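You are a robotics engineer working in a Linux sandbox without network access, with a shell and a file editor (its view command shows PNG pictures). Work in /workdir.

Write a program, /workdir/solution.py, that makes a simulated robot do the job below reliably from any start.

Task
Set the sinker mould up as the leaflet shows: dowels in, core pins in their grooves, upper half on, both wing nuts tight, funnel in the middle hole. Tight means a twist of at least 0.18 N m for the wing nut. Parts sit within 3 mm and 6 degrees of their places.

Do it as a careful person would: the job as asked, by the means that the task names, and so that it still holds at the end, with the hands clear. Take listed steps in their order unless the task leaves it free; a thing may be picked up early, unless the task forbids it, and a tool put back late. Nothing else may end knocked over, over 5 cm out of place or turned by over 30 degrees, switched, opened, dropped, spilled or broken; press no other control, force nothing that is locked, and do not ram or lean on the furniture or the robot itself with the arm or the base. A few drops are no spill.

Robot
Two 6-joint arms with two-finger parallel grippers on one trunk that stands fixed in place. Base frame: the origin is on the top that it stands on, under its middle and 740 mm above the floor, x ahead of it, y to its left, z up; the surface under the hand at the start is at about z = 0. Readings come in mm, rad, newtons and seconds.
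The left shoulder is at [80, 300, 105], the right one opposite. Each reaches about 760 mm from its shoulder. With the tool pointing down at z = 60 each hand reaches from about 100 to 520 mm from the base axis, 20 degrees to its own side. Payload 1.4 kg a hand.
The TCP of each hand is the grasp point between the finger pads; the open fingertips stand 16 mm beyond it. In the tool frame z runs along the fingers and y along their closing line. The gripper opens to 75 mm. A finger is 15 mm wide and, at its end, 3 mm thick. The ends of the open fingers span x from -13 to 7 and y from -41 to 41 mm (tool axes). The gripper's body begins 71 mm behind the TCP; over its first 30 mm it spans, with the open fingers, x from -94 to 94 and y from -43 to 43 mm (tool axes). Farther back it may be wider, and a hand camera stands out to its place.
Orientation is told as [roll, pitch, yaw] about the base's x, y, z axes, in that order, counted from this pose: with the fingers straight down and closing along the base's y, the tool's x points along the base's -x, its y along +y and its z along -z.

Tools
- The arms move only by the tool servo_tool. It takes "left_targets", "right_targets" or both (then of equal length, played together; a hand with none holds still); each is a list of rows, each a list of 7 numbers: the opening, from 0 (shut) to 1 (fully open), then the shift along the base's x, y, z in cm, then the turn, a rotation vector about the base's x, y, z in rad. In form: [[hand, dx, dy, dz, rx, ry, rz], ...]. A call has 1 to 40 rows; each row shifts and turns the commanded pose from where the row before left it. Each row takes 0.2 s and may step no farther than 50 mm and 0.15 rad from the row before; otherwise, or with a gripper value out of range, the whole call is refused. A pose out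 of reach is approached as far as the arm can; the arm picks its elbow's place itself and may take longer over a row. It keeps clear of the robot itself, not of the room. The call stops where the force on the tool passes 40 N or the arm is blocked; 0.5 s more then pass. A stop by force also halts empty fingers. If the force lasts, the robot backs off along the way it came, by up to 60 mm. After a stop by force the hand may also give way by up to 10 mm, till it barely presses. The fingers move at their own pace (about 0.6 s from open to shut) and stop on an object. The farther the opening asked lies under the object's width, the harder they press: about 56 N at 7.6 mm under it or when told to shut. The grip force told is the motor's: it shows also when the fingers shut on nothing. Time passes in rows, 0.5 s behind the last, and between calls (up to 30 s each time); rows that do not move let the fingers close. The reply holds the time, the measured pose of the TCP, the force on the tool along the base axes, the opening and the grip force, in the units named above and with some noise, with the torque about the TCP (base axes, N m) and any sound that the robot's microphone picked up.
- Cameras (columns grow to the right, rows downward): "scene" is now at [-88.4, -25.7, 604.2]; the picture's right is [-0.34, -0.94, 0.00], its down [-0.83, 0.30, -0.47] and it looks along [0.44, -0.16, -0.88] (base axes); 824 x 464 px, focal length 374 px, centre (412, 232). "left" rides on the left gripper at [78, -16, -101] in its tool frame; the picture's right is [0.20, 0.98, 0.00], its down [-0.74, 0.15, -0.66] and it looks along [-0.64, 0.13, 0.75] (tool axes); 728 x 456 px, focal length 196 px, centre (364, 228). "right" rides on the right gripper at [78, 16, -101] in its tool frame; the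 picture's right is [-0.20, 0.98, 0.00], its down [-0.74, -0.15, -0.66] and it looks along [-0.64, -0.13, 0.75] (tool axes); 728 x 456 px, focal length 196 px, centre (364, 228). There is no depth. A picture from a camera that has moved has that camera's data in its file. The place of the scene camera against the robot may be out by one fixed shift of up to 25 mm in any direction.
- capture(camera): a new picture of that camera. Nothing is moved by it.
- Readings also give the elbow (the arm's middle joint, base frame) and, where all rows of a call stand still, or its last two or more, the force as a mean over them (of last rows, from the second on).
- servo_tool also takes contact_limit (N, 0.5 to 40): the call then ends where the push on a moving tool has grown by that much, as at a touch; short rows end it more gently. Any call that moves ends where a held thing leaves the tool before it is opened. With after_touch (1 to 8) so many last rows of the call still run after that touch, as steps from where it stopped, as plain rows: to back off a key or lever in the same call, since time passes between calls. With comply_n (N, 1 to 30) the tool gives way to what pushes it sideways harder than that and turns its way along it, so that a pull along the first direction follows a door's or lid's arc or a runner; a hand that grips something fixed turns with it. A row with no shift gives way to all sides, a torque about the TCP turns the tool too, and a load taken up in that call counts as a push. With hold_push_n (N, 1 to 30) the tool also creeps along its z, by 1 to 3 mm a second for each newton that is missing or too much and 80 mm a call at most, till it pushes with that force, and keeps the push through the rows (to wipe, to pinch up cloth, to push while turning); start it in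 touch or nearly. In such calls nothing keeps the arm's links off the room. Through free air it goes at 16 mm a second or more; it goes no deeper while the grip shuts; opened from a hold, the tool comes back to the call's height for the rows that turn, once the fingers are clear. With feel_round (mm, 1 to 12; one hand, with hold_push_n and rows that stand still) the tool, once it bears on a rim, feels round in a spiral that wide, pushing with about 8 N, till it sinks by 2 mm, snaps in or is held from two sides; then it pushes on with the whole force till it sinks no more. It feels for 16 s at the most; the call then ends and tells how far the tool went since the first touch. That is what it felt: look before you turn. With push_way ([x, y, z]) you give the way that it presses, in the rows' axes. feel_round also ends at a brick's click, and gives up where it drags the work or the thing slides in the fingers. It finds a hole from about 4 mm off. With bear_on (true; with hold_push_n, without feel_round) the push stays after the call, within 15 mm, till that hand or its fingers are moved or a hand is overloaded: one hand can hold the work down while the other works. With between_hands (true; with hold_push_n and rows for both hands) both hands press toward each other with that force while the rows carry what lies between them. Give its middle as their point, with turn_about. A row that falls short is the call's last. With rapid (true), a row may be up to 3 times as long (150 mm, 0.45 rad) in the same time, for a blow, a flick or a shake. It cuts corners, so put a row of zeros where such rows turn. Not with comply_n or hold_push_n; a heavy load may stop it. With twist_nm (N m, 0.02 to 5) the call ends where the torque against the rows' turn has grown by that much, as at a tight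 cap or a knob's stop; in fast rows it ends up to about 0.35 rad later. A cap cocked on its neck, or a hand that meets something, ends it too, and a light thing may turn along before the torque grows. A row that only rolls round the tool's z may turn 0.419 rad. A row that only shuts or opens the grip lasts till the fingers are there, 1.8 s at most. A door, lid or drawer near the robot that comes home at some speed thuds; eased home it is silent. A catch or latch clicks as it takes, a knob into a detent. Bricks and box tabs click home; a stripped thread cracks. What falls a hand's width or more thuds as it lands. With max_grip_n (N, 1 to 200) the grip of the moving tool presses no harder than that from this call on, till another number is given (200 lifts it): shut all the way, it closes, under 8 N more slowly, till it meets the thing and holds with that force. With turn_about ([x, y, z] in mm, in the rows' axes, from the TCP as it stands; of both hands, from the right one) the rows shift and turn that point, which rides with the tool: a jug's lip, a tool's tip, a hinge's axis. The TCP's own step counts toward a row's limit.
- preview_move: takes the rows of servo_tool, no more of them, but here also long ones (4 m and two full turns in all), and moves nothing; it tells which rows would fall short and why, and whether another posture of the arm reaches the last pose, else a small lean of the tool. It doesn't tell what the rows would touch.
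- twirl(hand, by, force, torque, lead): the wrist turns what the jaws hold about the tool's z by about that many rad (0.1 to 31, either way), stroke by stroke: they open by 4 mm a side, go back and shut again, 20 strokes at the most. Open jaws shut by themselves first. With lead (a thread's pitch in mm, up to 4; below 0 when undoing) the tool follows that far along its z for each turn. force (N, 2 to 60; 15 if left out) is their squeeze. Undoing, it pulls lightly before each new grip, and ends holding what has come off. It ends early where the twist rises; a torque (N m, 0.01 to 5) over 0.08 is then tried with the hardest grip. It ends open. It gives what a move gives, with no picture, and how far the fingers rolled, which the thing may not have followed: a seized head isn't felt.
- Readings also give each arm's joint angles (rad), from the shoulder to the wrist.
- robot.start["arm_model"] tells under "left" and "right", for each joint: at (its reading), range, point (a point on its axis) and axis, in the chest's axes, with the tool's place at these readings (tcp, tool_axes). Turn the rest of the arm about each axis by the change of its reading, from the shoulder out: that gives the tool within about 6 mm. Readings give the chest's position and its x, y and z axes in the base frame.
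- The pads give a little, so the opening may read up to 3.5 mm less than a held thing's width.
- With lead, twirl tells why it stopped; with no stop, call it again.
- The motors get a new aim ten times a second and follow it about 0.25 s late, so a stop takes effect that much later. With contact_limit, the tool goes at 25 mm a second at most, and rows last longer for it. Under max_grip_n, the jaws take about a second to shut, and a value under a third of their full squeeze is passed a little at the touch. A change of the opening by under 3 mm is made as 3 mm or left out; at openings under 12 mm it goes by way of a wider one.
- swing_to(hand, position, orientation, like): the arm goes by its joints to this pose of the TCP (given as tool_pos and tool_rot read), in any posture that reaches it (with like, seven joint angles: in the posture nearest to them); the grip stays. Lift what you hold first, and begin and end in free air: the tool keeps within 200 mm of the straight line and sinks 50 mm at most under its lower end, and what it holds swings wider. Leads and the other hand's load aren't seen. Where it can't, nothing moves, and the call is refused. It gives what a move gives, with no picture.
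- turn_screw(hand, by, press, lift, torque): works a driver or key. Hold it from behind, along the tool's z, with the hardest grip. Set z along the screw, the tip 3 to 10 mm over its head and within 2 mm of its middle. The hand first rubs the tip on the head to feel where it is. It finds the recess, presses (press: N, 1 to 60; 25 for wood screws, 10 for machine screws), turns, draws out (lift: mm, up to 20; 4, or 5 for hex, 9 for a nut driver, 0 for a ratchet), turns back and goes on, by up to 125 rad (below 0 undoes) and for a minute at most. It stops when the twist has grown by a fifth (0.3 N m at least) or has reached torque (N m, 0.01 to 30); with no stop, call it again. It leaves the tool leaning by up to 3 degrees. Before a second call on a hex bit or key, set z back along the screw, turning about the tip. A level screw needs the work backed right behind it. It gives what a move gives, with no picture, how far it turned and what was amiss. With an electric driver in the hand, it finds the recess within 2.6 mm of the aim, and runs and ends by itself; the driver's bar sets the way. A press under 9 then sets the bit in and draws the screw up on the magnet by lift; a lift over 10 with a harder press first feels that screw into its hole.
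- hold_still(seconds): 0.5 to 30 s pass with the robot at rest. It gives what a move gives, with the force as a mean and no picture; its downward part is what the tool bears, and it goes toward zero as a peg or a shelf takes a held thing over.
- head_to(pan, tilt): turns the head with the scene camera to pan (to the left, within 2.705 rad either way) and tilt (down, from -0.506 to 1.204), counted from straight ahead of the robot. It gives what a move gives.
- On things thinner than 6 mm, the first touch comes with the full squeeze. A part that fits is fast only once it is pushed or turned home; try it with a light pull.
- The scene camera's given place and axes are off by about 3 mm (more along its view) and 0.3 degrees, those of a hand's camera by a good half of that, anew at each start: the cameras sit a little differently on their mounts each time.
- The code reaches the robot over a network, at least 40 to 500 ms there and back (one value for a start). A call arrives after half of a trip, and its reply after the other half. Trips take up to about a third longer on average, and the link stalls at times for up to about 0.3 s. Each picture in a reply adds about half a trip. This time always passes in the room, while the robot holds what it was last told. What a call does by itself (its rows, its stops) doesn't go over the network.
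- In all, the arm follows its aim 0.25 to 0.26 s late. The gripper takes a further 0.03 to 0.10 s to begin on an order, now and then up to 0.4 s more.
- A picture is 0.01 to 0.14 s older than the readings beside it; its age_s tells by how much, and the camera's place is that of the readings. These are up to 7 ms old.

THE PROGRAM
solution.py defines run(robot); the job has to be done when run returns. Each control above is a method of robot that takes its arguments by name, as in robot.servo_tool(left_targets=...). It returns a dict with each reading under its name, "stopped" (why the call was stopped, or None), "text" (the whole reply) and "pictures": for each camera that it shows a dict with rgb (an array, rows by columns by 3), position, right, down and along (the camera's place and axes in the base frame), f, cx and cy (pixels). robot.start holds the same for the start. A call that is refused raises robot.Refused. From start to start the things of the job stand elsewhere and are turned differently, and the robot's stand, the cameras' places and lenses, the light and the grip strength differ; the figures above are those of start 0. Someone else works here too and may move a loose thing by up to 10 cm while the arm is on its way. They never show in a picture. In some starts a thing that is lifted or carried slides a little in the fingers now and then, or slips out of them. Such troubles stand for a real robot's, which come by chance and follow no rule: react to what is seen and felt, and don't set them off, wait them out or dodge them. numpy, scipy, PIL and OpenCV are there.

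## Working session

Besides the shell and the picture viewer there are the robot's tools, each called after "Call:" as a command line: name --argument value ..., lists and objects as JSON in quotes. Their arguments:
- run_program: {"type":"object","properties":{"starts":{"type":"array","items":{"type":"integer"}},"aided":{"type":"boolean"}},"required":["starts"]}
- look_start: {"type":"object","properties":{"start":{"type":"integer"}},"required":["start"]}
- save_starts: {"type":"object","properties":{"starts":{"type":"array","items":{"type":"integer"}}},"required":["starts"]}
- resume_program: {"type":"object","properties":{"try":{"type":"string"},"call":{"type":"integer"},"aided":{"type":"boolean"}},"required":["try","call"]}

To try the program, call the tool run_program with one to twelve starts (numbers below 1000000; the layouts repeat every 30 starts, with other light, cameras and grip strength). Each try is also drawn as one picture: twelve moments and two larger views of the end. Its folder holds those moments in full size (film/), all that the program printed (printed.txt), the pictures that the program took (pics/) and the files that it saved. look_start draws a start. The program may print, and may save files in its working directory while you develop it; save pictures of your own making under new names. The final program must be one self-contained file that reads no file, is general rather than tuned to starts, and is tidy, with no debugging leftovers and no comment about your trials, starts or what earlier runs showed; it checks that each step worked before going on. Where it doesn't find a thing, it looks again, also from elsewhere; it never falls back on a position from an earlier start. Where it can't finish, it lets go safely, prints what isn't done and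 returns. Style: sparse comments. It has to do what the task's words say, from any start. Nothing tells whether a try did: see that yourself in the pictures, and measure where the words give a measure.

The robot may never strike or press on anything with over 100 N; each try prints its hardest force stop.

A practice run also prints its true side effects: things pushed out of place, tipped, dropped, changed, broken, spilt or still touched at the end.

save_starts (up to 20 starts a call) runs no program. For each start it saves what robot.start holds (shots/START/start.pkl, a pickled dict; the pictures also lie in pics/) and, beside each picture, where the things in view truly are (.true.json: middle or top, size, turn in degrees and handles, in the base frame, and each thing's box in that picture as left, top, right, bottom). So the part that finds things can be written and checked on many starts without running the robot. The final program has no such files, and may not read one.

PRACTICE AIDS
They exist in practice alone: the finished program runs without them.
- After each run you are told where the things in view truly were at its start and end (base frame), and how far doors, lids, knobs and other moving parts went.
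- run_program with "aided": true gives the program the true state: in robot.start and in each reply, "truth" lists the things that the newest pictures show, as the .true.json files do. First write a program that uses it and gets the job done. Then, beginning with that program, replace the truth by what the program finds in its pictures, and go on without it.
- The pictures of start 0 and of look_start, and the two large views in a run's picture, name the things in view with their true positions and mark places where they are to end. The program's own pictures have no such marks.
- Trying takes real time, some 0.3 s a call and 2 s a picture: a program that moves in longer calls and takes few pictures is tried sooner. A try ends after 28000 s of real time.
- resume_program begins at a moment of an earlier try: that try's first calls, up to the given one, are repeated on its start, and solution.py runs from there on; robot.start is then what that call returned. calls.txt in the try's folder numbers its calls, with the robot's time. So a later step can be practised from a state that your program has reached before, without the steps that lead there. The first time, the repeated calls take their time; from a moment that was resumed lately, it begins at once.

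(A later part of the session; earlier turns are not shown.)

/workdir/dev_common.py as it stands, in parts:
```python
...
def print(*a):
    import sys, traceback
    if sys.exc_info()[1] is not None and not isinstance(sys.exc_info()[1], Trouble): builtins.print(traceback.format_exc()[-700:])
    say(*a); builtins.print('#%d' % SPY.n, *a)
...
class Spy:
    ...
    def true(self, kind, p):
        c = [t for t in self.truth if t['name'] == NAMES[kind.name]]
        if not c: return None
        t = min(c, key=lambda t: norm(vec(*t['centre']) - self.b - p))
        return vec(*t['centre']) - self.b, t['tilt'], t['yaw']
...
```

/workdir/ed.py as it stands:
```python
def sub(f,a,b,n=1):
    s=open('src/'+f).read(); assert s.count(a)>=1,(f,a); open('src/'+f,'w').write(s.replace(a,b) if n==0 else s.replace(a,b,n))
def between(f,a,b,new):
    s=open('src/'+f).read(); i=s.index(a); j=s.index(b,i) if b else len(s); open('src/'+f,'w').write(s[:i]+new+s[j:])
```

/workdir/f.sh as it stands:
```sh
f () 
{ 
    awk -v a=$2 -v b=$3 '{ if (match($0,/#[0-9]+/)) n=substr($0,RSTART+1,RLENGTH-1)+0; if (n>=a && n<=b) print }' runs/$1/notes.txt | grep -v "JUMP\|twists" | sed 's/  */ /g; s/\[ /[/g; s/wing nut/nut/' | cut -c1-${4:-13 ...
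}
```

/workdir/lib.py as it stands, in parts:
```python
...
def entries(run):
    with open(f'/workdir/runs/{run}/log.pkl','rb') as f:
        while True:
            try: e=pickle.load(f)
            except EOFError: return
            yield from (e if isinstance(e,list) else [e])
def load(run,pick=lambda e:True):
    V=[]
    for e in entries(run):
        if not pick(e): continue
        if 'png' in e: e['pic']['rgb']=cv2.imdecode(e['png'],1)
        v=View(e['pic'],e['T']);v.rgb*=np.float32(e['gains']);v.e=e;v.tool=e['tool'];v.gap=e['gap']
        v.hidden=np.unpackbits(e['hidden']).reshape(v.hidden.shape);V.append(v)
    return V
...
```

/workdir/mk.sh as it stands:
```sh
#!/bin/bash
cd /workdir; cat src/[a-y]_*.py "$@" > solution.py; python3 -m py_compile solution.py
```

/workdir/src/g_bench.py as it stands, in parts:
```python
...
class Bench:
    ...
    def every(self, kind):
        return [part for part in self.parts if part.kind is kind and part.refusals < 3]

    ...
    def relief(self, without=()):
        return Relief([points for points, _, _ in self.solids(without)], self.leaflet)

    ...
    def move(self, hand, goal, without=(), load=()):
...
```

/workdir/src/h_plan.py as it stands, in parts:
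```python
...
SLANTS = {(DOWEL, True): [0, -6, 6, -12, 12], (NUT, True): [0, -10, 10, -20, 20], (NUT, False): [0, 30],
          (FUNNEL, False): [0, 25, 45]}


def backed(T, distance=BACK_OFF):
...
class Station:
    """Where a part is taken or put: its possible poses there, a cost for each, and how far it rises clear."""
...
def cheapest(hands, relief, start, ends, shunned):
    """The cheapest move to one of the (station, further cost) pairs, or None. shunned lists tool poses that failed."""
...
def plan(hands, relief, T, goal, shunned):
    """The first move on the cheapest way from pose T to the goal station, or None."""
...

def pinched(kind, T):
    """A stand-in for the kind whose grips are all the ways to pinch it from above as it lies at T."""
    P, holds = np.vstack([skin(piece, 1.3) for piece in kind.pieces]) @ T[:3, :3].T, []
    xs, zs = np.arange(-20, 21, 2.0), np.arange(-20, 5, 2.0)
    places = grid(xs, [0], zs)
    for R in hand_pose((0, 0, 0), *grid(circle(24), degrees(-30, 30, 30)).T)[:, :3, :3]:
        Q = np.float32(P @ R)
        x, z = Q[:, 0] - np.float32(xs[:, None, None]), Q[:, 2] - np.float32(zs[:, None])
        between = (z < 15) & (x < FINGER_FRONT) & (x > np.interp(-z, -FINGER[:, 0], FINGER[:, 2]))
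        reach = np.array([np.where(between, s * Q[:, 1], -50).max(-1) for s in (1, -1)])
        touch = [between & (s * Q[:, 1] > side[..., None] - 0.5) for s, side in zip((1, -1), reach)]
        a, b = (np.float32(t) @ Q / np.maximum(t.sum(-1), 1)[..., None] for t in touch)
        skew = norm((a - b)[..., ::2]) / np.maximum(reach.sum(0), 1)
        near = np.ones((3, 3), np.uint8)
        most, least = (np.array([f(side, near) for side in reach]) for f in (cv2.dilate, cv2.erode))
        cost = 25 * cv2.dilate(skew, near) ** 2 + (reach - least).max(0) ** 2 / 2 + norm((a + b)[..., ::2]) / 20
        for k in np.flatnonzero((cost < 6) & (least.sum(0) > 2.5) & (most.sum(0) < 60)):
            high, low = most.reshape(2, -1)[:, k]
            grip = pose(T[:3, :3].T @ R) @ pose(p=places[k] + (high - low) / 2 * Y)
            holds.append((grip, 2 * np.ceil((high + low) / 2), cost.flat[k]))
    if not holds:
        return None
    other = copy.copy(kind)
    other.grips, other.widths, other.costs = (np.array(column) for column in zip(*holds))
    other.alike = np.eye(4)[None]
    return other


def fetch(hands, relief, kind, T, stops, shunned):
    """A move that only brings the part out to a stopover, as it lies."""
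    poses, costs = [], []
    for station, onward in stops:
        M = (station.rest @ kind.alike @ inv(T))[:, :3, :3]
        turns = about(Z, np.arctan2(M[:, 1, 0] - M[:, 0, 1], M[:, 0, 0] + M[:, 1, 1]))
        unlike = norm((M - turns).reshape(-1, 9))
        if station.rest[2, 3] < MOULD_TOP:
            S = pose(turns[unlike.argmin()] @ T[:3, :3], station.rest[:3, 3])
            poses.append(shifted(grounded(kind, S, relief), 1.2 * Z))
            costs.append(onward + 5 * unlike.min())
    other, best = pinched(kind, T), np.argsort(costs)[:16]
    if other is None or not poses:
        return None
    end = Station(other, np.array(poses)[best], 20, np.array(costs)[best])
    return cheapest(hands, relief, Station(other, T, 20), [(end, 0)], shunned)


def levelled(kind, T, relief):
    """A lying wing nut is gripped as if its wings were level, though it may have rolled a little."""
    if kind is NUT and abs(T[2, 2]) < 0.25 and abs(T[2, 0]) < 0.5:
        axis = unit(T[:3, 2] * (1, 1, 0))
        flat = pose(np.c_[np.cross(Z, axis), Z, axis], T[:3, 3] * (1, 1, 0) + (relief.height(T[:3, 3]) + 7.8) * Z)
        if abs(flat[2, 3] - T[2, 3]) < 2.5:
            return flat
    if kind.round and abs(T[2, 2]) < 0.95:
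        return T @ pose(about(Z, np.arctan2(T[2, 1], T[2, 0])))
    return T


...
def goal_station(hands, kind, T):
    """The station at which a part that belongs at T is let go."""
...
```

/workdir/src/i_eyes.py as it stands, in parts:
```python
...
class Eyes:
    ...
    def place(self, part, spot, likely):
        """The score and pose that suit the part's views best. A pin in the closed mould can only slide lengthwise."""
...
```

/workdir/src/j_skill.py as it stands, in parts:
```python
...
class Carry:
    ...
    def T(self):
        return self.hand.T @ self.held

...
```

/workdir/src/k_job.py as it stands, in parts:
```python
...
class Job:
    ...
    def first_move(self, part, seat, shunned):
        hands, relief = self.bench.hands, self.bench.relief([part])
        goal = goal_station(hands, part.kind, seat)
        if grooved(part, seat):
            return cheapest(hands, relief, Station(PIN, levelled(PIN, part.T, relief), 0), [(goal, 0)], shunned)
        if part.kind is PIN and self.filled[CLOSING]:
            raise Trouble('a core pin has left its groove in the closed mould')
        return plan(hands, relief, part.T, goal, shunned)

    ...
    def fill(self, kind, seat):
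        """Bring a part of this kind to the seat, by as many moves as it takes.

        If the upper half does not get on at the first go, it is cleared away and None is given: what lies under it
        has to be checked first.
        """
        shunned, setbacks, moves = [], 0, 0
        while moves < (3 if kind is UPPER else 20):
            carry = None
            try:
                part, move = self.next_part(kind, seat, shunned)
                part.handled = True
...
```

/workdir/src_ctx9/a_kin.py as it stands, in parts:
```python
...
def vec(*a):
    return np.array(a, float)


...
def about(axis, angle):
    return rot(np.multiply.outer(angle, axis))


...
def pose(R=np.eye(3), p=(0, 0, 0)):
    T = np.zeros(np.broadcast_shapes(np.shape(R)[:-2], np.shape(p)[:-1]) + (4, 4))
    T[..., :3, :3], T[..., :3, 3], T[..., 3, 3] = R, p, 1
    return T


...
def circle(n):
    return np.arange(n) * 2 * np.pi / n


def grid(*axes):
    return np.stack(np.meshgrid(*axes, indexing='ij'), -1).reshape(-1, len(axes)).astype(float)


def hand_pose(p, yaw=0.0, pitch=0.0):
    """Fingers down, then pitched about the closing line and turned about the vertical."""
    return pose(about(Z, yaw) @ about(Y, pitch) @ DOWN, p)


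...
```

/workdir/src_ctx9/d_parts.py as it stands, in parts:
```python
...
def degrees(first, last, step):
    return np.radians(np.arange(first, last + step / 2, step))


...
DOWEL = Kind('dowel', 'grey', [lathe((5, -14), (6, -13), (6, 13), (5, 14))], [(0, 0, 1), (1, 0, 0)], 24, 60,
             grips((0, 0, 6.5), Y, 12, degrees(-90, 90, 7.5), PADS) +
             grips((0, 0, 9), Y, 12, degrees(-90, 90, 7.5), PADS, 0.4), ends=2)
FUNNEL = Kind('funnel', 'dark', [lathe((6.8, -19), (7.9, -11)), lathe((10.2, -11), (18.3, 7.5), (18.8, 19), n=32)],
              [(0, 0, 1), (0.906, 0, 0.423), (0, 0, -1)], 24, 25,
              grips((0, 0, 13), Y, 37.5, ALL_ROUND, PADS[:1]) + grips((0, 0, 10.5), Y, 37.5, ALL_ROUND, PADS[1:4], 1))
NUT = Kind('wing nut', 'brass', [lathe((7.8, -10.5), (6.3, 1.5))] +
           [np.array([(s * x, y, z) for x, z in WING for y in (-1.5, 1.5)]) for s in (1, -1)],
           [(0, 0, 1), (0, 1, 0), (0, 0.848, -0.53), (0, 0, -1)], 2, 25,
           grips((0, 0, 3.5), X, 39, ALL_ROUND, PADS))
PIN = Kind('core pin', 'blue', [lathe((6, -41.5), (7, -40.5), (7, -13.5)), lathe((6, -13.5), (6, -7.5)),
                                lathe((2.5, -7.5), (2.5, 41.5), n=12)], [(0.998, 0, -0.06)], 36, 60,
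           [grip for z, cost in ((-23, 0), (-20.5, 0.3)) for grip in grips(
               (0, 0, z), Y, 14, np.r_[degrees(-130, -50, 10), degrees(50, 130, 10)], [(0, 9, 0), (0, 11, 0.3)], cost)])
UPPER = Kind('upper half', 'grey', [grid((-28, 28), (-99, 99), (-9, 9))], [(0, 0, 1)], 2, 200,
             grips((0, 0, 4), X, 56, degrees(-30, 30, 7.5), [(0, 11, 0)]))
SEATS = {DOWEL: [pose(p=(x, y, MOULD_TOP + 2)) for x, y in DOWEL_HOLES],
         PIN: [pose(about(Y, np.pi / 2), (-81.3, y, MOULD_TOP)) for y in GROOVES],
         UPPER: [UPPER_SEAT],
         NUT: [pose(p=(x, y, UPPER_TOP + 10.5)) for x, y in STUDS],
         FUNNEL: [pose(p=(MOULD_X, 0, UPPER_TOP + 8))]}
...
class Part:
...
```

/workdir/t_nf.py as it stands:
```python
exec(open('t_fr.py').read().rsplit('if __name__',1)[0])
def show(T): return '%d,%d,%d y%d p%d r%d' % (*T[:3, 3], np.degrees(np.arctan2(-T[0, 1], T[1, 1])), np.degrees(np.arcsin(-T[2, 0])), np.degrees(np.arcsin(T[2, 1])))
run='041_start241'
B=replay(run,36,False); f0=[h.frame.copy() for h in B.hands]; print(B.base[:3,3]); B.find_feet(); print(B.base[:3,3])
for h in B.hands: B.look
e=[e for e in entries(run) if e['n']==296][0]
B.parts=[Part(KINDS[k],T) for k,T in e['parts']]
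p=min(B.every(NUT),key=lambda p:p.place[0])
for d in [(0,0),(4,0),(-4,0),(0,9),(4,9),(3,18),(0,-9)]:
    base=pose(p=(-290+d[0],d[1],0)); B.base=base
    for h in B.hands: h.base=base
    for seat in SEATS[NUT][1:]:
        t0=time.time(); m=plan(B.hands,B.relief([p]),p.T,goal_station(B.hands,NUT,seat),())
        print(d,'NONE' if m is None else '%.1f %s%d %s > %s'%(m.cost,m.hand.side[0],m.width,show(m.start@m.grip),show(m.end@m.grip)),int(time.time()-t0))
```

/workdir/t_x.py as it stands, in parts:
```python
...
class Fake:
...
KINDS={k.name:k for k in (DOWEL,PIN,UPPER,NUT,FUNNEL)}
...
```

```bash
cd /workdir && python3 - <<'E'
from ed import *
sub('h_plan.py','''def pinched(kind, T):
    """A stand-in for the kind whose grips are all the ways to pinch it from above as it lies at T."""''','''def pinched(kind, T, leans):
    """A stand-in for the kind whose grips are all the ways to pinch it as it lies at T, at these pitches and rolls."""''')
sub('h_plan.py',"    for R in hand_pose((0, 0, 0), *grid(circle(24), degrees(-30, 30, 30)).T)[:, :3, :3]:\n",
"    for yaw, pitch, roll in grid(circle(24), *leans):\n        R = hand_pose((0, 0, 0), yaw, pitch)[:3, :3] @ about(X, roll)\n")
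between('h_plan.py',"    other, best = pinched(kind, T), np.argsort(costs)[:16]","def levelled",'''    best, moves = np.argsort(costs)[:16], []
    for leans in PINCH_LEANS:
        other = pinched(kind, T, leans)
        if other and poses:
            end = Station(other, np.array(poses)[best], 20, np.array(costs)[best])
            moves.append(cheapest(hands, relief, Station(other, T, 20), [(end, 0)], shunned))
            if moves[-1] and moves[-1].cost < 22:
                break
    return min(filter(None, moves), key=lambda move: move.cost, default=None)


''')
sub('h_plan.py',"          (FUNNEL, False): [0, 25, 45]}\n","          (FUNNEL, False): [0, 25, 45]}\nPINCH_LEANS = [(degrees(-30, 30, 30), [0]), (degrees(-45, 45, 15), degrees(-12, 12, 12))]\n")
E
python3 t_nf.py
```

```text
[-309.33    3.1    -0.  ]
[-291.78   -9.31    0.  ]
(0, 0) 26.9 l16 -168,-183,24 y-33 p15 r-11 > 116,342,25 y25 p15 r-11 4
(4, 0) 28.4 l32 -164,-195,29 y3 p-14 r-11 > 129,339,30 y61 p-14 r-11 4
(-4, 0) 26.2 l16 -168,-183,24 y-33 p15 r-11 > 89,128,39 y-4 p15 r-11 4
(0, 9) 28.5 l32 -164,-195,29 y3 p-14 r-11 > 129,339,30 y61 p-14 r-11 4
(4, 9) 30.3 l32 -162,-195,28 y3 p-14 r-11 > 130,341,29 y61 p-14 r-11 4
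(3, 18) 33.5 l32 -164,-195,29 y3 p-14 r-11 > 129,339,30 y61 p-14 r-11 4
(0, -9) 24.1 r18 -163,-187,26 y165 p0 r12 > 13,-17,41 y13 p0 r12 4
```

```bash
cd /workdir && for d in runs/03[4-9]_start* runs/041_start*; do n=${d##*start}; [ -f $d/notes.txt ] && grep "^PLAN" $d/notes.txt | sed 's/wing nut/nut/; s/core pin/pin/; s/upper half/upper/' | awk -v l=$((n%30)) -v r=${d##*/} '$3>17{print l,r,$0}'; done | sort -n | cut -c1-130
```

```text
1 041_start241 PLAN nut 33.4 right 16.0 -166,-188,23 y150 p0 r0 -> 87,-131,39 y27 p0 r0 False
2 037_start152 PLAN nut 21.9 right 18.0 -173,-124,26 y14 p0 r0 -> -6,-343,28 y93 p0 r0 False
3 039_start213 PLAN nut 18.8 right 14.0 -172,-149,30 y0 p0 r0 -> -186,-151,30 y69 p0 r0 False
3 039_start213 PLAN nut 19.6 right 24.0 -150,-268,29 y89 p0 r0 -> -177,-155,31 y22 p0 r0 False
3 039_start213 PLAN nut 23.0 left 14.0 -164,-281,26 y-120 p29 r0 -> -58,335,27 y-4 p29 r0 False
3 039_start213 PLAN nut 23.5 right 26.0 -149,-315,26 y-15 p-30 r0 -> 66,89,41 y-67 p-30 r0 False
3 041_start243 PLAN nut 19.7 right 14.0 -173,-149,29 y0 p0 r0 -> 56,-232,44 y-21 p0 r0 False
3 041_start243 PLAN nut 19.8 right 24.0 -150,-270,30 y105 p0 r0 -> -179,-137,32 y37 p0 r0 False
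3 041_start243 PLAN nut 23.1 right 39 -169,-276,19 y7 p-22 r0 -> 59,-240,33 y90 p-22 r0 False
5 035_start95 PLAN nut 18.2 right 39 -175,-133,19 y145 p0 r0 -> -200,-61,19 y90 p0 r0 False
5 037_start155 PLAN nut 18.8 right 39 -176,-132,18 y144 p-7 r0 -> -20,-340,18 y90 p-7 r0 False
5 038_start185 PLAN nut 17.3 right 39 -102,-263,31 y-108 p-22 r0 -> -63,25,92 y60 p47 r0 False
5 038_start185 PLAN nut 19.5 right 39 -175,-133,17 y144 p0 r0 -> -21,-341,17 y59 p0 r0 False
5 041_start245 PLAN nut 18.9 right 39 -101,-260,31 y69 p0 r0 -> 8,-343,17 y59 p0 r0 False
5 041_start245 PLAN nut 19.6 right 39 -174,-134,17 y144 p7 r0 -> -58,-34,88 y120 p7 r0 False
7 039_start217 PLAN nut 17.4 right 39 9,-169,31 y93 p7 r0 -> -8,-196,31 y60 p7 r0 False
8 035_start98 PLAN nut 18.0 right 18.0 -29,-292,27 y-45 p0 r0 -> -197,35,28 y72 p0 r0 False
8 035_start98 PLAN nut 21.7 left 39 -205,39,17 y-17 p7 r0 -> -201,42,17 y-60 p7 r0 False
8 036_start128 PLAN nut 17.7 right 14.0 -28,-297,27 y89 p0 r0 -> 24,-237,42 y27 p0 r0 False
8 036_start128 PLAN nut 20.3 right 32.0 -1,-208,41 y44 p0 r0 -> 33,-238,43 y-101 p0 r0 False
10 041_start250 PLAN nut 18.0 right 39 -26,-254,31 y30 p0 r0 -> 69,-243,31 y90 p0 r0 False
14 034_start74 PLAN nut 17.7 left 39 126,39,31 y-40 p15 r0 -> 41,102,31 y60 p15 r0 False
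14 036_start134 PLAN nut 17.6 left 39 126,39,31 y-41 p15 r0 -> 41,102,31 y60 p15 r0 False
14 036_start134 PLAN nut 17.7 right 14.0 -93,-253,39 y90 p0 r0 -> 31,-94,41 y27 p0 r0 False
14 036_start134 PLAN nut 18.1 left 32.0 40,90,41 y-15 p0 r0 -> 54,247,42 y-96 p0 r0 False
15 039_start225 PLAN nut 25.9 right 20.0 170,-202,28 y-15 p29 r0 -> 74,-240,43 y60 p29 r0 False
15 039_start225 PLAN nut 27.2 right 32.0 160,-209,30 y14 p29 r0 -> 35,99,46 y-5 p29 r0 False
16 035_start106 PLAN nut 17.6 right 39 116,-134,29 y43 p45 r0 -> 43,94,36 y-59 p-35 r0 False
16 035_start106 PLAN nut 21.2 right 14.0 123,-121,39 y135 p0 r0 -> -198,44,27 y-27 p0 r0 False
16 038_start166 PLAN nut 17.8 left 39 -171,-124,18 y-165 p-14 r0 -> -63,-25,94 y-59 p55 r0 False
16 038_start166 PLAN nut 19.2 right 39 119,-129,31 y45 p7 r0 -> 69,-243,31 y90 p7 r0 False
16 038_start196 PLAN nut 17.2 left 39 -169,-124,17 y-166 p-7 r0 -> -63,-25,92 y-59 p62 r0 False
16 038_start196 PLAN nut 19.5 right 39 120,-130,31 y41 p7 r0 -> 51,-102,31 y120 p7 r0 False
17 036_start137 PLAN nut 17.7 right 39 124,-131,31 y13 p7 r0 -> 60,-236,31 y90 p7 r0 False
17 036_start137 PLAN nut 18.5 right 14.0 -186,8,27 y74 p0 r0 -> -180,10,28 y55 p0 r0 False
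17 036_start137 PLAN nut 20.8 right 38.0 -149,-290,19 y-75 p0 r0 -> -187,29,20 y129 p0 r0 False
19 034_start79 PLAN nut 17.3 right 39 129,-240,29 y60 p45 r0 -> -57,28,94 y-59 p-24 r0 False
19 034_start79 PLAN nut 21.3 right 14.0 64,-288,29 y44 p29 r0 -> 57,-246,44 y18 p29 r0 False
19 038_start169 PLAN nut 18.2 right 39 131,-236,31 y60 p14 r0 -> 99,-244,31 y90 p14 r0 False
19 038_start169 PLAN nut 20.0 right 14.0 -20,-344,25 y0 p0 r0 -> -16,-344,26 y-1 p0 r0 False
19 038_start169 PLAN nut 20.5 right 14.0 -16,-344,25 y0 p0 r0 -> -15,-344,27 y0 p0 r0 False
19 038_start169 PLAN nut 20.5 right 26.0 -2,-333,27 y89 p0 r0 -> -4,-333,29 y96 p0 r0 False
19 038_start169 PLAN nut 21.3 right 14.0 63,-289,28 y45 p0 r0 -> -16,-344,30 y-10 p0 r0 False
19 039_start199 PLAN nut 18.2 right 39 131,-236,31 y60 p7 r0 -> 59,-244,31 y90 p7 r0 False
19 039_start199 PLAN nut 20.8 right 14.0 63,-289,28 y45 p0 r0 -> -43,-346,30 y19 p0 r0 False
20 035_start110 PLAN nut 17.7 right 12.0 -182,-210,19 y149 p0 r0 -> -225,-20,20 y108 p0 r0 False
20 036_start140 PLAN nut 17.9 left 18.0 -166,-210,27 y0 p0 r0 -> 75,118,43 y-41 p0 r0 False
20 036_start140 PLAN nut 19.9 right 39 -74,-281,19 y-75 p0 r0 -> 28,-240,33 y30 p0 r0 False
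20 036_start140 PLAN nut 20.7 left 26.0 0,-237,40 y-30 p29 r0 -> 71,126,41 y-75 p29 r0 False
20 036_start140 PLAN nut 21.5 left 14.0 5,-233,33 y0 p29 r0 -> 57,126,34 y-47 p29 r0 False
20 038_start170 PLAN nut 17.4 left 39 -13,339,16 y-29 p-17 r0 -> -21,340,18 y-30 p15 r0 False
20 038_start170 PLAN nut 17.4 right 14.0 -80,-288,27 y15 p0 r0 -> 94,-347,28 y26 p0 r0 False
20 038_start170 PLAN nut 17.6 right 18.0 -166,-210,27 y0 p0 r0 -> 97,-343,28 y-10 p0 r0 False
20 038_start170 PLAN nut 19.3 right 32.0 -166,-200,29 y105 p0 r0 -> 96,-341,28 y75 p0 r0 False
20 038_start170 PLAN nut 20.2 right 20.0 -185,-213,27 y29 p0 r0 -> 82,-349,29 y36 p0 r0 False
20 038_start170 PLAN nut 20.8 right 18.0 -175,-216,28 y60 p0 r0 -> 81,-348,28 y32 p0 r0 False
20 038_start170 PLAN nut 21.6 left 40.0 -176,-194,18 y-165 p0 r0 -> -16,338,20 y-25 p0 r0 False
21 034_start81 PLAN nut 21.9 right 18.0 163,24,26 y0 p30 r0 -> -78,-342,27 y39 p30 r0 False
21 041_start261 PLAN nut 21.7 right 18.0 165,23,27 y15 p29 r0 -> -77,-342,28 y49 p29 r0 False
24 035_start114 PLAN nut 19.0 right 14.0 73,-284,25 y-90 p0 r0 -> 86,-333,27 y-28 p0 r0 False
24 038_start204 PLAN nut 19.0 right 14.0 73,-283,25 y-90 p0 r0 -> 63,-235,41 y0 p0 r0 False
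25 035_start115 PLAN nut 17.5 right 39 -200,-97,17 y157 p30 r0 -> 70,-246,36 y-89 p-39 r0 False
25 035_start115 PLAN nut 19.5 right 16.0 6,-281,29 y-90 p0 r0 -> -210,-80,31 y60 p0 r0 False
25 035_start115 PLAN nut 20.4 left 39 24,-118,30 y-9 p16 r0 -> -59,-30,88 y59 p-15 r0 False
26 034_start86 PLAN nut 17.1 right 39 -215,-206,17 y151 p7 r0 -> -199,-46,17 y90 p7 r0 False
26 038_start176 PLAN nut 19.4 left 39 -194,-233,16 y-14 p16 r0 -> -60,30,88 y-120 p-15 r0 False
28 039_start238 PLAN nut 18.1 right 39 31,-338,15 y92 p9 r0 -> 9,-340,19 y90 p-22 r0 False
28 039_start238 PLAN nut 19.5 left 39 148,38,31 y-131 p-7 r0 -> 61,103,31 y-120 p-7 r0 False
29 036_start149 PLAN nut 17.1 right 39 111,-250,31 y46 p0 r0 -> 79,-243,31 y-90 p0 r0 False
```

```bash
cd /workdir && cat > t_rb.py <<'E'
exec(open('t_fr.py').read().rsplit('if __name__',1)[0])
def show(T): return '%d,%d,%d y%d p%d r%d' % (*T[:3, 3], np.degrees(np.arctan2(-T[0, 1], T[1, 1])), np.degrees(np.arcsin(-T[2, 0])), np.degrees(np.arcsin(T[2, 1])))
import os
latest={}
for d in sorted(glob.glob('runs/0[34]*_start*')):
    if os.path.exists(d+'/log.pkl') and not d.startswith('runs/037') and not d.startswith('runs/040'): latest[int(d.split('start')[1])%30]=d[5:]
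def scene(l):
    run=latest[l]; leaf=None; parts=None
    for e in entries(run):
        if e['tag']=='scene' and e['leaflet'] is not None: leaf=e['leaflet']
        if 'held' in e: break
        if 'parts' in e: parts=e['parts']
    B=Bench(Fake(l)); B.leaflet=leaf
    tr=json.load(open(f'shots/{l}/pics/000_scene.true.json')); tr=tr if isinstance(tr,list) else tr.get('things',tr)
    b=vec(*[t for t in tr if t['name']=='casting board'][0]['centre'][:2],0)
    B.parts=[Part(KINDS[k],T) for k,T in parts if k in ('wing nut','funnel')]+[Part(k,s) for k in (DOWEL,PIN,UPPER) for s in SEATS[k]]
    return B,b
def setbase(B,b,d):
    B.base=pose(p=-b+(*d,0))
    for h in B.hands: h.base=B.base; h.frame=pose(p=-b)
if __name__=='__main__':
  for l in range(int(sys.argv[1]),30,2):
    if l not in latest: print(l,'no log'); continue
    B,b=scene(l); o=[]
    for p in B.every(NUT):
        c=[]
        for d in [(0,0),(3,9),(-3,-9)]:
            setbase(B,b,d); m=plan(B.hands,B.relief([p]),p.T,goal_station(B.hands,NUT,SEATS[NUT][1]),())
            c.append('NONE' if m is None else '%.0f%s%d'%(m.cost,m.hand.side[0],m.width))
        o.append('%s %s'%(p.place[:2].round(),' '.join(c)))
    print(l,' | '.join(o),flush=True)
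E
(OMP_NUM_THREADS=1 python3 t_rb.py 0 > o0.txt & OMP_NUM_THREADS=1 python3 t_rb.py 1 > o1.txt; wait); cat o0.txt o1.txt | sort -n
```

```text
0 [ -41. -241.] 17r39 17r39 17r39 | [  17. -291.] 17r14 17r14 17r14
1 [ 130. -248.] 13r39 13r39 13r39 | [-164. -196.] 25l16 26l32 23r18
2 no log
3 [-167. -154.] 21l14 21l14 21l14 | [-157. -268.] 22l32 24l6 22l32
4 [  77. -235.] 13r39 13r39 13r39 | [ 140. -115.] 18r39 18r39 18r39
5 [ -99. -258.] 14r39 14r39 14r39 | [-177. -132.] 19r39 19r39 19r39
6 [ 135. -176.] 16r39 16r39 16r39 | [ 147. -112.] 18r39 18r39 18r39
7 [ -49. -238.] 14r39 14r39 14r39 | [  10. -174.] 17l39 17l39 17l39
8 [  -7. -218.] 18r39 18r39 18r39 | [ -24. -293.] 17r14 17r14 17r14
9 no log
10 [ -25. -250.] 17r39 17r39 17r39 | [-138. -159.] 16r39 16r39 16r39
11 [ -42. -307.] 17r39 17r39 17r39 | [ 126. -244.] 13r39 13r39 13r39
12 [ 147. -240.] 13r39 13r39 13r39 | [149. -86.] 17r39 17r39 17r39
13 no log
14 [ -89. -260.] 17r14 17r14 18r14 | [126.  42.] 18l39 18l39 18l39
15 [147.  -4.] 18r39 18r39 18r39 | [ 165. -208.] 27r32 27r32 27r34
16 [ 124. -129.] 18r39 17r39 18r39 | [-163. -123.] 14l39 15l39 14l39
17 [-153. -278.] 22l32 20r32 21l32 | [ 121. -134.] 18r39 17r39 18r39
18 no log
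19 [  64. -281.] 22r14 22r14 22r14 | [ 135. -233.] 16r39 16r39 16r39
20 [ -73. -283.] 18r14 18r14 19r32 | [-165. -207.] 18l12 19l12 18l12
21 [ -42. -311.] 12r39 12r39 12r39 | [171.  21.] 22r14 22r14 21r18
22 [ -10. -161.] 13r39 13r39 13r39 | [ -99. -280.] 14r39 14r39 14r39
23 [  28. -219.] 17r39 17r39 17r39 | [ -72. -290.] 17r18 17r18 17r18
24 [  69. -293.] 17r14 17r14 18r14 | [ 136. -162.] 18r39 18r39 18r39
25 [   3. -273.] 21r18 21r18 21r18 | [136. -50.] 18r39 19r39 18r39
26 [-147. -245.] 13r39 13r39 12r39 | [  18. -304.] 14r39 13r39 14r39
27 [143. -75.] 14r39 14r39 14r39 | [  43. -280.] 16r39 16r39 16r39
28 [  25. -294.] 14r39 14r39 14r39 | [148.  34.] 24r39 24r39 24r39
29 [  -7. -294.] 14r39 14r39 14r39 | [ 111. -255.] 17r39 17r39 17r39
```

```bash
cd /workdir && ./mk.sh dev_common.py
```

```text
(no output)
```

Call:
run_program --starts '[301,331,333,317,315,320,321]' --aided true

```text
start 301: the program ran to its end; ended at 1863 s after 934 calls; force stops 0; side effects: none; picture: runs/045_start301/film.png
truly, at the start (base frame, mm): core pin middle [217.0, 210.0, 28.0], turned -90.0 degrees; core pin middle [217.0, 160.0, 28.0], turned -90.0 degrees; core pin middle [332.0, 210.0, 28.0], turned -90.0 degrees; core pin middle [332.0, 160.0, 28.0], turned -90.0 degrees; steel dowel middle [398.0, -280.0, 14.0], turned -172.0 degrees; steel dowel middle [295.0, -134.0, 28.0], turned -177.0 degrees; upper mould half middle [355.0, 0.0, 30.0], turned -90.0 degrees; pouring funnel middle [271.0, -214.0, 33.0], turned -64.0 degrees; wing nut middle [419.0, -249.0, 22.0], turned 171.0 degrees; wing nut middle [126.0, -195.0, 8.0], turned -57.0 degrees; mould leaflet middle [565.0, 9.0, 133.0], turned -92.0 degrees; casting board middle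 [290.0, 0.0, 14.0], turned -90.0 degrees; sinker mould middle [216.0, 0.0, 49.0], turned -90.0 degrees
truly, at the end (base frame, mm): core pin middle [208.0, 16.0, 52.0], turned -90.0 degrees; core pin middle [209.0, -49.0, 52.0], turned -91.0 degrees; core pin middle [208.0, 49.0, 52.0], turned -89.0 degrees; core pin middle [209.0, -16.0, 52.0], turned -91.0 degrees; steel dowel middle [214.0, 68.0, 54.0], turned -49.0 degrees; upper mould half middle [229.0, -1.0, 61.0], turned -90.0 degrees; pouring funnel middle [230.0, -1.0, 78.0], turned -129.0 degrees; wing nut middle [230.0, 85.0, 81.0], turned -68.0 degrees; wing nut middle [230.0, -85.0, 81.0], turned -137.0 degrees
#287 Setback: the fingers closed to 0 mm on the wing nut.
#312 Setback: the hand does not get to the wing nut.
#365 Setback: the left hand was stopped: stopped in row 10 (left hand): the held thing left the tool; the commanded pose is now the measured one.
#634 Setback: the right hand was stopped: stopped in row 6 (right hand): the held thing left the tool; the commanded pose is now the measured one.
#655 Setback: the wing nut was not where it had been.
#934 The mould is set up.

start 331: the program ran to its end; ended at 1288 s after 753 calls; force stops 0; side effects: none; picture: runs/045_start331/film.png
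truly, at the start (base frame, mm): core pin middle [217.0, 210.0, 28.0], turned -90.0 degrees; core pin middle [217.0, 160.0, 28.0], turned -90.0 degrees; core pin middle [332.0, 210.0, 28.0], turned -90.0 degrees; core pin middle [332.0, 160.0, 28.0], turned -90.0 degrees; steel dowel middle [398.0, -280.0, 14.0], turned -172.0 degrees; steel dowel middle [295.0, -134.0, 28.0], turned -177.0 degrees; upper mould half middle [355.0, 0.0, 30.0], turned -90.0 degrees; pouring funnel middle [271.0, -214.0, 33.0], turned -64.0 degrees; wing nut middle [419.0, -249.0, 22.0], turned 171.0 degrees; wing nut middle [126.0, -195.0, 8.0], turned -57.0 degrees; mould leaflet middle [565.0, 9.0, 133.0], turned -92.0 degrees; casting board middle [290.0, 0.0, 14.0], turned -90.0 degrees; sinker mould middle [216.0, 0.0, 49.0], turned -90.0 degrees
truly, at the end (base frame, mm): core pin middle [209.0, 17.0, 52.0], turned -91.0 degrees; core pin middle [209.0, -49.0, 52.0], turned -91.0 degrees; core pin middle [209.0, 49.0, 52.0], turned -90.0 degrees; core pin middle [209.0, -16.0, 52.0], turned -90.0 degrees; steel dowel middle [214.0, 68.0, 54.0], turned 166.0 degrees; upper mould half middle [229.0, 0.0, 61.0], turned -90.0 degrees; pouring funnel middle [229.0, 0.0, 78.0], turned -124.0 degrees; wing nut middle [230.0, 85.0, 81.0], turned 110.0 degrees; wing nut middle [230.0, -85.0, 81.0], turned -141.0 degrees
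#93 Setback: the dowel is not where it was.
#753 The mould is set up.

start 333: the program ran to its end; ended at 1295 s after 844 calls; force stops 0; side effects: none; picture: runs/045_start333/film.png
truly, at the start (base frame, mm): core pin middle [267.0, 260.0, 28.0], turned -90.0 degrees; core pin middle [267.0, 210.0, 28.0], turned -90.0 degrees; core pin middle [382.0, 260.0, 28.0], turned -90.0 degrees; core pin middle [382.0, 210.0, 28.0], turned -90.0 degrees; steel dowel middle [373.0, -245.0, 14.0], turned 123.0 degrees; steel dowel middle [461.0, -137.0, 28.0], turned 157.0 degrees; upper mould half middle [405.0, 50.0, 30.0], turned -90.0 degrees; pouring funnel middle [484.0, 14.0, 33.0], turned 164.0 degrees; wing nut middle [172.0, -104.0, 9.0], turned 4.0 degrees; wing nut middle [183.0, -218.0, 11.0], turned 176.0 degrees; casting board middle [340.0, 50.0, 14.0], turned -90.0 degrees; sinker mould middle [266.0, 50.0, 49.0], turned -90.0 degrees; mould leaflet middle [632.0, 61.0, 133.0], turned -90.0 degrees
truly, at the end (base frame, mm): core pin middle [259.0, 67.0, 52.0], turned -91.0 degrees; core pin middle [259.0, 1.0, 52.0], turned -90.0 degrees; core pin middle [259.0, 100.0, 52.0], turned -90.0 degrees; core pin middle [259.0, 34.0, 52.0], turned -90.0 degrees; steel dowel middle [264.0, 118.0, 54.0], turned 139.0 degrees; steel dowel middle [296.0, -18.0, 54.0], turned -165.0 degrees; upper mould half middle [279.0, 51.0, 61.0], turned -90.0 degrees; pouring funnel middle [279.0, 51.0, 78.0], turned 15.0 degrees; wing nut middle [280.0, -35.0, 81.0], turned -146.0 degrees; wing nut middle [280.0, 135.0, 81.0], turned 120.0 degrees
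#844 The mould is set up.

start 317: the program ran to its end; ended at 1371 s after 851 calls; force stops 0; side effects: none; picture: runs/045_start317/film.png
truly, at the start (base frame, mm): core pin middle [267.0, 260.0, 28.0], turned -90.0 degrees; core pin middle [267.0, 210.0, 28.0], turned -90.0 degrees; core pin middle [382.0, 260.0, 28.0], turned -90.0 degrees; core pin middle [382.0, 210.0, 28.0], turned -90.0 degrees; steel dowel middle [469.0, -22.0, 28.0], turned -25.0 degrees; steel dowel middle [171.0, -135.0, 14.0], turned 131.0 degrees; upper mould half middle [405.0, 50.0, 30.0], turned -90.0 degrees; pouring funnel middle [266.0, -249.0, 14.0], turned 5.0 degrees; wing nut middle [461.0, -84.0, 22.0], turned 104.0 degrees; wing nut middle [187.0, -229.0, 8.0], turned 33.0 degrees; casting board middle [340.0, 50.0, 14.0], turned -90.0 degrees; sinker mould middle [266.0, 50.0, 49.0], turned -90.0 degrees; mould leaflet middle [614.0, 22.0, 133.0], turned -88.0 degrees
truly, at the end (base frame, mm): core pin middle [258.0, 67.0, 52.0], turned -91.0 degrees; core pin middle [258.0, 1.0, 52.0], turned -90.0 degrees; core pin middle [258.0, 100.0, 52.0], turned -90.0 degrees; core pin middle [258.0, 34.0, 52.0], turned -90.0 degrees; upper mould half middle [279.0, 51.0, 61.0], turned -90.0 degrees; pouring funnel middle [279.0, 51.0, 78.0], turned -120.0 degrees; wing nut middle [280.0, -35.0, 81.0], turned -147.0 degrees; wing nut middle [280.0, 135.0, 81.0], turned 118.0 degrees
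#851 The mould is set up.

start 315: the program ran to its end; ended at 1901 s after 1195 calls; force stops 0; side effects: none; picture: runs/045_start315/film.png
truly, at the start (base frame, mm): core pin middle [267.0, 210.0, 28.0], turned -90.0 degrees; core pin middle [267.0, 160.0, 28.0], turned -90.0 degrees; core pin middle [382.0, 210.0, 28.0], turned -90.0 degrees; core pin middle [382.0, 160.0, 28.0], turned -90.0 degrees; steel dowel middle [411.0, -251.0, 28.0], turned 124.0 degrees; steel dowel middle [150.0, -164.0, 14.0], turned -162.0 degrees; upper mould half middle [405.0, 0.0, 30.0], turned -90.0 degrees; pouring funnel middle [311.0, -293.0, 19.0], turned 118.0 degrees; wing nut middle [486.0, -4.0, 22.0], turned -38.0 degrees; wing nut middle [504.0, -208.0, 11.0], turned 101.0 degrees; casting board middle [340.0, 0.0, 14.0], turned -90.0 degrees; sinker mould middle [266.0, 0.0, 49.0], turned -90.0 degrees; mould leaflet middle [620.0, 0.0, 133.0], turned -90.0 degrees
truly, at the end (base frame, mm): core pin middle [259.0, 17.0, 52.0], turned -90.0 degrees; core pin middle [259.0, -49.0, 52.0], turned -90.0 degrees; core pin middle [259.0, 49.0, 52.0], turned -90.0 degrees; core pin middle [259.0, -16.0, 52.0], turned -90.0 degrees; steel dowel middle [264.0, 68.0, 54.0], turned 121.0 degrees; upper mould half middle [280.0, 1.0, 61.0], turned -90.0 degrees; pouring funnel middle [280.0, 0.0, 78.0], turned 135.0 degrees; wing nut middle [280.0, -85.0, 81.0], turned 40.0 degrees; wing nut middle [280.0, 85.0, 81.0], turned 118.0 degrees
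#249 Setback: the dowel does not go in.
#867 Setback: the left hand was stopped: stopped in row 5 (left hand): the held thing left the tool; the commanded pose is now the measured one.
#951 Setback: the hand does not get to the wing nut.
#1195 The mould is set up.

start 320: the program ran to its end; ended at 1288 s after 800 calls; force stops 0; side effects: none; picture: runs/045_start320/film.png
truly, at the start (base frame, mm): core pin middle [267.0, 310.0, 28.0], turned -90.0 degrees; core pin middle [267.0, 260.0, 28.0], turned -90.0 degrees; core pin middle [382.0, 310.0, 28.0], turned -90.0 degrees; core pin middle [382.0, 260.0, 28.0], turned -90.0 degrees; steel dowel middle [330.0, -216.0, 14.0], turned -179.0 degrees; steel dowel middle [385.0, -203.0, 14.0], turned -140.0 degrees; upper mould half middle [405.0, 100.0, 30.0], turned -90.0 degrees; pouring funnel middle [450.0, -47.0, 33.0], turned 135.0 degrees; wing nut middle [175.0, -107.0, 8.0], turned -139.0 degrees; wing nut middle [266.0, -183.0, 8.0], turned -165.0 degrees; casting board middle [340.0, 100.0, 14.0], turned -90.0 degrees; sinker mould middle [266.0, 100.0, 49.0], turned -90.0 degrees; mould leaflet middle [626.0, 4.0, 133.0], turned -92.0 degrees
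truly, at the end (base frame, mm): core pin middle [259.0, 116.0, 52.0], turned -90.0 degrees; core pin middle [259.0, 50.0, 52.0], turned -90.0 degrees; core pin middle [259.0, 149.0, 52.0], turned -90.0 degrees; core pin middle [259.0, 83.0, 52.0], turned -90.0 degrees; steel dowel middle [296.0, 32.0, 54.0], turned -165.0 degrees; steel dowel middle [264.0, 168.0, 54.0], turned 33.0 degrees; upper mould half middle [279.0, 100.0, 61.0], turned -90.0 degrees; pouring funnel middle [279.0, 100.0, 78.0], turned 143.0 degrees; wing nut middle [280.0, 15.0, 81.0], turned 109.0 degrees; wing nut middle [280.0, 185.0, 81.0], turned 133.0 degrees; sinker mould middle [266.0, 100.0, 49.0], turned -90.0 degrees
#323 Setback: the left hand was stopped: stopped in row 26 (left hand): the held thing left the tool; the commanded pose is now the measured one.
#800 The mould is set up.

start 321: the program ran to its end; ended at 1250 s after 817 calls; force stops 0; side effects: none; picture: runs/045_start321/film.png
truly, at the start (base frame, mm): core pin middle [267.0, 110.0, 28.0], turned -90.0 degrees; core pin middle [267.0, 60.0, 28.0], turned -90.0 degrees; core pin middle [382.0, 110.0, 28.0], turned -90.0 degrees; core pin middle [382.0, 60.0, 28.0], turned -90.0 degrees; steel dowel middle [179.0, 41.0, 14.0], turned -125.0 degrees; steel dowel middle [209.0, -335.0, 28.0], turned 99.0 degrees; upper mould half middle [405.0, -100.0, 30.0], turned -90.0 degrees; pouring funnel middle [486.0, -226.0, 33.0], turned -108.0 degrees; wing nut middle [512.0, -79.0, 8.0], turned -128.0 degrees; wing nut middle [298.0, -411.0, 8.0], turned -17.0 degrees; casting board middle [340.0, -100.0, 14.0], turned -90.0 degrees; sinker mould middle [266.0, -100.0, 49.0], turned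 -90.0 degrees; mould leaflet middle [628.0, -163.0, 133.0], turned -91.0 degrees
truly, at the end (base frame, mm): core pin middle [258.0, -83.0, 52.0], turned -91.0 degrees; core pin middle [258.0, -150.0, 52.0], turned -90.0 degrees; core pin middle [258.0, -51.0, 52.0], turned -90.0 degrees; core pin middle [259.0, -117.0, 52.0], turned -89.0 degrees; steel dowel middle [296.0, -168.0, 54.0], turned 134.0 degrees; upper mould half middle [280.0, -101.0, 61.0], turned -90.0 degrees; pouring funnel middle [280.0, -100.0, 78.0], turned -136.0 degrees; wing nut middle [280.0, -15.0, 81.0], turned -146.0 degrees; wing nut middle [280.0, -185.0, 81.0], turned -171.0 degrees
#554 Setback: the right hand was stopped: stopped in row 17 (right hand): the held thing left the tool; the commanded pose is now the measured one.
#575 Setback: the wing nut was not where it had been.
#817 The mould is set up.
```

```bash
cd /workdir && . ./f.sh; for s in 301 331 333 317 315 320 321; do echo == $s; grep "^PLAN wing\|Setback\|SHORT\|REACH" runs/045_start$s/notes.txt | sed 's/wing nut/nut/' | cut -c1-110; done; echo; f 045_start315 215 275 120
```

```text
== 301
PLAN nut 22.2 left 28.0 -169,-198,28 y14 p0 r-11 -> 129,333,29 y72 p0 r-12 False
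Setback: the fingers closed to 0 mm on the nut.
PLAN nut 20.6 right 32.0 -166,-186,28 y168 p15 r11 -> 79,-101,43 y45 p15 r11 False
   #300 REACH right hand e arm can: row 1 (row 1: the arm would meet the robot's body; short by 7.0 mm and 0.0
   #301 REACH right hand  arm can: row 1 (row 1: the arm would meet the robot's body; short by 12.0 mm and 0.0
   #305 REACH right hand e arm can: row 1 (row 1: the arm would meet the robot's body; short by 4.0 mm and 0.0
   #306 REACH right hand e arm can: row 1 (row 1: the arm would meet the robot's body; short by 9.0 mm and 0.0
   #310 REACH right hand e arm can: row 1 (row 1: the arm would meet the robot's body; short by 6.0 mm and 0.0
   #311 REACH right hand  arm can: row 1 (row 1: the arm would meet the robot's body; short by 11.0 mm and 0.0
Setback: the hand does not get to the nut.
PLAN nut 21.4 left 18.0 -172,-177,25 y-18 p14 r-11 -> 119,341,26 y38 p14 r-11 False
#319 SHORT right [-0.04 -0.03  0.1  -0.09 -0.04 -0.04]
PLAN nut 12.6 left 39 130,334,16 y-86 p-14 r0 -> -65,35,92 y-29 p55 r0 False
Setback: the left hand was stopped: stopped in row 10 (left hand): the held thing left the tool; the commanded
PLAN nut 20.6 left 18.0 109,204,38 y-30 p0 r0 -> 130,344,28 y-33 p0 r0 False
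PLAN nut 15.8 left 39 125,338,17 y50 p0 r0 -> 128,343,17 y-60 p0 r0 False
PLAN nut 12.6 left 39 127,346,17 y121 p-30 r0 -> -66,36,91 y-29 p49 r0 False
PLAN nut 4.8 right 39 -63,32,91 y-23 p0 r0 -> -60,-85,105 y-14 p0 r0 True
PLAN nut 20.5 right 14.0 106,-230,41 y-15 p0 r0 -> 9,-14,43 y-27 p0 r0 False
Setback: the right hand was stopped: stopped in row 6 (right hand): the held thing left the tool; the commande
Setback: the nut was not where it had been.
PLAN nut 19.4 right 39 126,-192,31 y27 p15 r0 -> -58,34,88 y60 p15 r0 False
PLAN nut 13.3 left 39 -56,37,88 y59 p-22 r0 -> 46,246,35 y-59 p47 r0 False
PLAN nut 6.1 left 39 49,244,35 y-51 p0 r0 -> -60,85,105 y-134 p0 r0 True
== 331
   #42 REACH right hand arm can: row 17 (row 17: the arm would meet the robot's body; short by 3.0 mm and 0.0 
Setback: the dowel is not where it was.
PLAN nut 22.4 right 18.0 -163,-187,26 y165 p0 r12 -> 86,-104,41 y42 p0 r12 False
   #309 REACH right hand arm can: row 26 (row 26: the arm would meet the robot's body; short by 4.0 mm and 0.0
PLAN nut 11.9 right 39 81,-96,31 y89 p-7 r0 -> -59,-39,90 y90 p62 r0 False
PLAN nut 4.3 right 39 -58,-36,91 y94 p0 r0 -> -60,-85,105 y-14 p0 r0 True
PLAN nut 14.9 right 39 128,-242,30 y84 p-14 r0 -> -63,26,91 y60 p55 r0 False
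PLAN nut 6.5 left 39 -61,30,91 y49 p0 r0 -> -60,85,105 y-134 p0 r0 True
== 333
PLAN nut 19.4 right 14.0 -174,-149,29 y0 p0 r0 -> -24,-347,31 y102 p0 r0 False
PLAN nut 12.5 right 39 -14,-334,16 y7 p-14 r0 -> 70,-246,35 y90 p55 r0 False
PLAN nut 5.7 right 39 70,-245,35 y82 p0 r0 -> -60,-85,105 y165 p0 r0 True
PLAN nut 22.1 left 32.0 -162,-265,22 y-143 p29 r10 -> -28,335,23 y0 p29 r10 False
PLAN nut 11.8 left 39 -25,330,16 y-91 p-14 r0 -> 46,245,35 y-59 p55 r0 False
PLAN nut 5.0 left 39 46,243,35 y-69 p0 r0 -> -60,85,105 y-119 p0 r0 True
== 317
PLAN nut 17.5 right 39 124,-131,31 y13 p7 r0 -> 70,-236,31 y90 p7 r0 False
PLAN nut 11.9 right 39 69,-235,30 y93 p-14 r0 -> 70,-246,35 y90 p55 r0 False
PLAN nut 5.2 right 39 70,-241,35 y80 p0 r0 -> -60,-85,105 y165 p0 r0 True
PLAN nut 21.5 left 32.0 -147,-271,26 y-105 p30 r0 -> -33,348,27 y-49 p30 r0 False
PLAN nut 11.9 left 39 -16,346,16 y40 p-14 r0 -> 46,245,35 y-59 p55 r0 False
PLAN nut 5.0 left 39 47,242,35 y-68 p0 r0 -> -60,85,105 y-119 p0 r0 True
== 315
Setback: the dowel does not go in.
PLAN nut 16.2 right 39 139,-10,31 y50 p22 r0 -> 80,-245,39 y-89 p-47 r0 False
PLAN nut 5.9 right 39 80,-244,35 y99 p0 r0 -> -60,-85,105 y150 p0 r0 True
PLAN nut 27.5 right 16.0 164,-207,31 y75 p15 r0 -> -179,99,32 y-14 p15 r0 False
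PLAN nut 24.7 left 16.0 -178,100,30 y15 p0 r0 -> 38,98,45 y-123 p0 r0 False
PLAN nut 23.8 left 40.0 35,105,32 y-45 p0 r0 -> 47,247,33 y-74 p0 r0 False
PLAN nut 20.9 left 39 48,248,29 y-75 p52 r0 -> 50,239,29 y-90 p-7 r0 False
Setback: the left hand was stopped: stopped in row 5 (left hand): the held thing left the tool; the commanded 
PLAN nut 23.5 left 39 51,249,29 y-77 p52 r0 -> 50,239,29 y-90 p-7 r0 False
PLAN nut 18.4 left 39 50,246,29 y-88 p9 r0 -> -20,340,19 y-60 p-22 r0 False
PLAN nut 12.1 left 39 -21,346,17 y118 p-30 r0 -> -24,346,20 y-59 p49 r0 False
Setback: the hand does not get to the nut.
PLAN nut 14.4 left 39 -19,344,17 y119 p-7 r0 -> -56,38,90 y-119 p62 r0 False
PLAN nut 6.1 left 39 -55,37,91 y-112 p0 r0 -> -60,85,105 y-149 p0 r0 True
== 320
PLAN nut 18.3 left 18.0 -166,-211,27 y0 p0 r0 -> 35,238,42 y-40 p0 r0 False
Setback: the left hand was stopped: stopped in row 26 (left hand): the held thing left the tool; the commanded
PLAN nut 12.7 left 39 48,243,30 y50 p-14 r0 -> 34,243,35 y-29 p55 r0 False
PLAN nut 5.7 left 39 35,242,35 y-21 p0 r0 -> -60,-85,105 y45 p0 r0 True
PLAN nut 19.9 right 39 -74,-281,19 y-75 p0 r0 -> 30,-241,33 y120 p0 r0 False
PLAN nut 12.5 right 39 35,-244,30 y-62 p-37 r0 -> -63,-38,92 y60 p42 r0 False
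PLAN nut 4.5 left 39 -60,-35,92 y53 p0 r0 -> -60,85,105 y-14 p0 r0 True
== 321
PLAN nut 11.8 right 39 -43,-317,17 y-107 p-30 r0 -> -66,-344,20 y30 p49 r0 False
PLAN nut 5.5 right 39 -62,-340,21 y29 p0 r0 -> -60,-85,105 y90 p0 r0 True
PLAN nut 22.6 right 18.0 163,23,24 y15 p29 r0 -> -68,-343,27 y48 p29 r0 False
PLAN nut 12.9 right 39 -56,-342,16 y-41 p-14 r0 -> 46,-245,35 y60 p55 r0 False
Setback: the right hand was stopped: stopped in row 17 (right hand): the held thing left the tool; the command
Setback: the nut was not where it had been.
PLAN nut 12.4 right 39 -12,-300,17 y-120 p-30 r0 -> -66,-344,20 y30 p49 r0 False
PLAN nut 6.6 right 39 -62,-340,21 y37 p0 r0 -> -60,85,105 y-59 p0 r0 True

#222 sunk AGAIN r [-6. -4.8 15.5 0.1 -0. -0.1] F [0.7 0.7 18.4] M [0.12 0.08 -0.01] gap 10.3
#232 sunk AGAIN r [-0.7 -4.6 15.5 1. -1.3 -0.1] F [-1.1 0.4 18. ] M [-0.02 0.09 -0.01] gap 10.3
#238 sunk AGAIN r [0.8 -4.4 15.5 1. -0.9 0. ] F [-1.8 -0.3 17.5] M [0.03 0.07 0. ] gap 10.3
#248 sunk AGAIN r [3.5 -3.3 15.3 1. -0.9 -0.1] F [-1.3 0.3 18. ] M [-0.05 0.03 -0.04] gap 10.3
Setback: the dowel does not go in.
#252 brought dowel 0.00 [-187.9 -168. 28.6] t1 | err [2.1 -1. 6.6] t4
#261 laid r [0.8 0.6 7.4 0.2 -0.3 0.2] F [-0.8 -0.5 13.5] M [-0.1 0.03 -0.03] gap 10.3
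#262 laid dowel 0.00 [-188.2 -163.3 21.1] t0 | err [1.8 -1.3 7.1] t3
#266 examine dowel 0.74 [-191. -162. 14.] t0 | err [-1. -1. 0.] t0
#268 examine dowel 0.73 [-190.9 -161.9 14. ] t0 | err [-0.9 -0.9 0. ] t0
PLAN dowel 5.0 right 12 -190,-161,27 y1 p0 r0 -> -44,-68,70 y45 p0 r0 True
#270 refresh dowel 0.52 [-191. -162.1 14. ] t0 | err [-1. -1.1 0. ] t0
```

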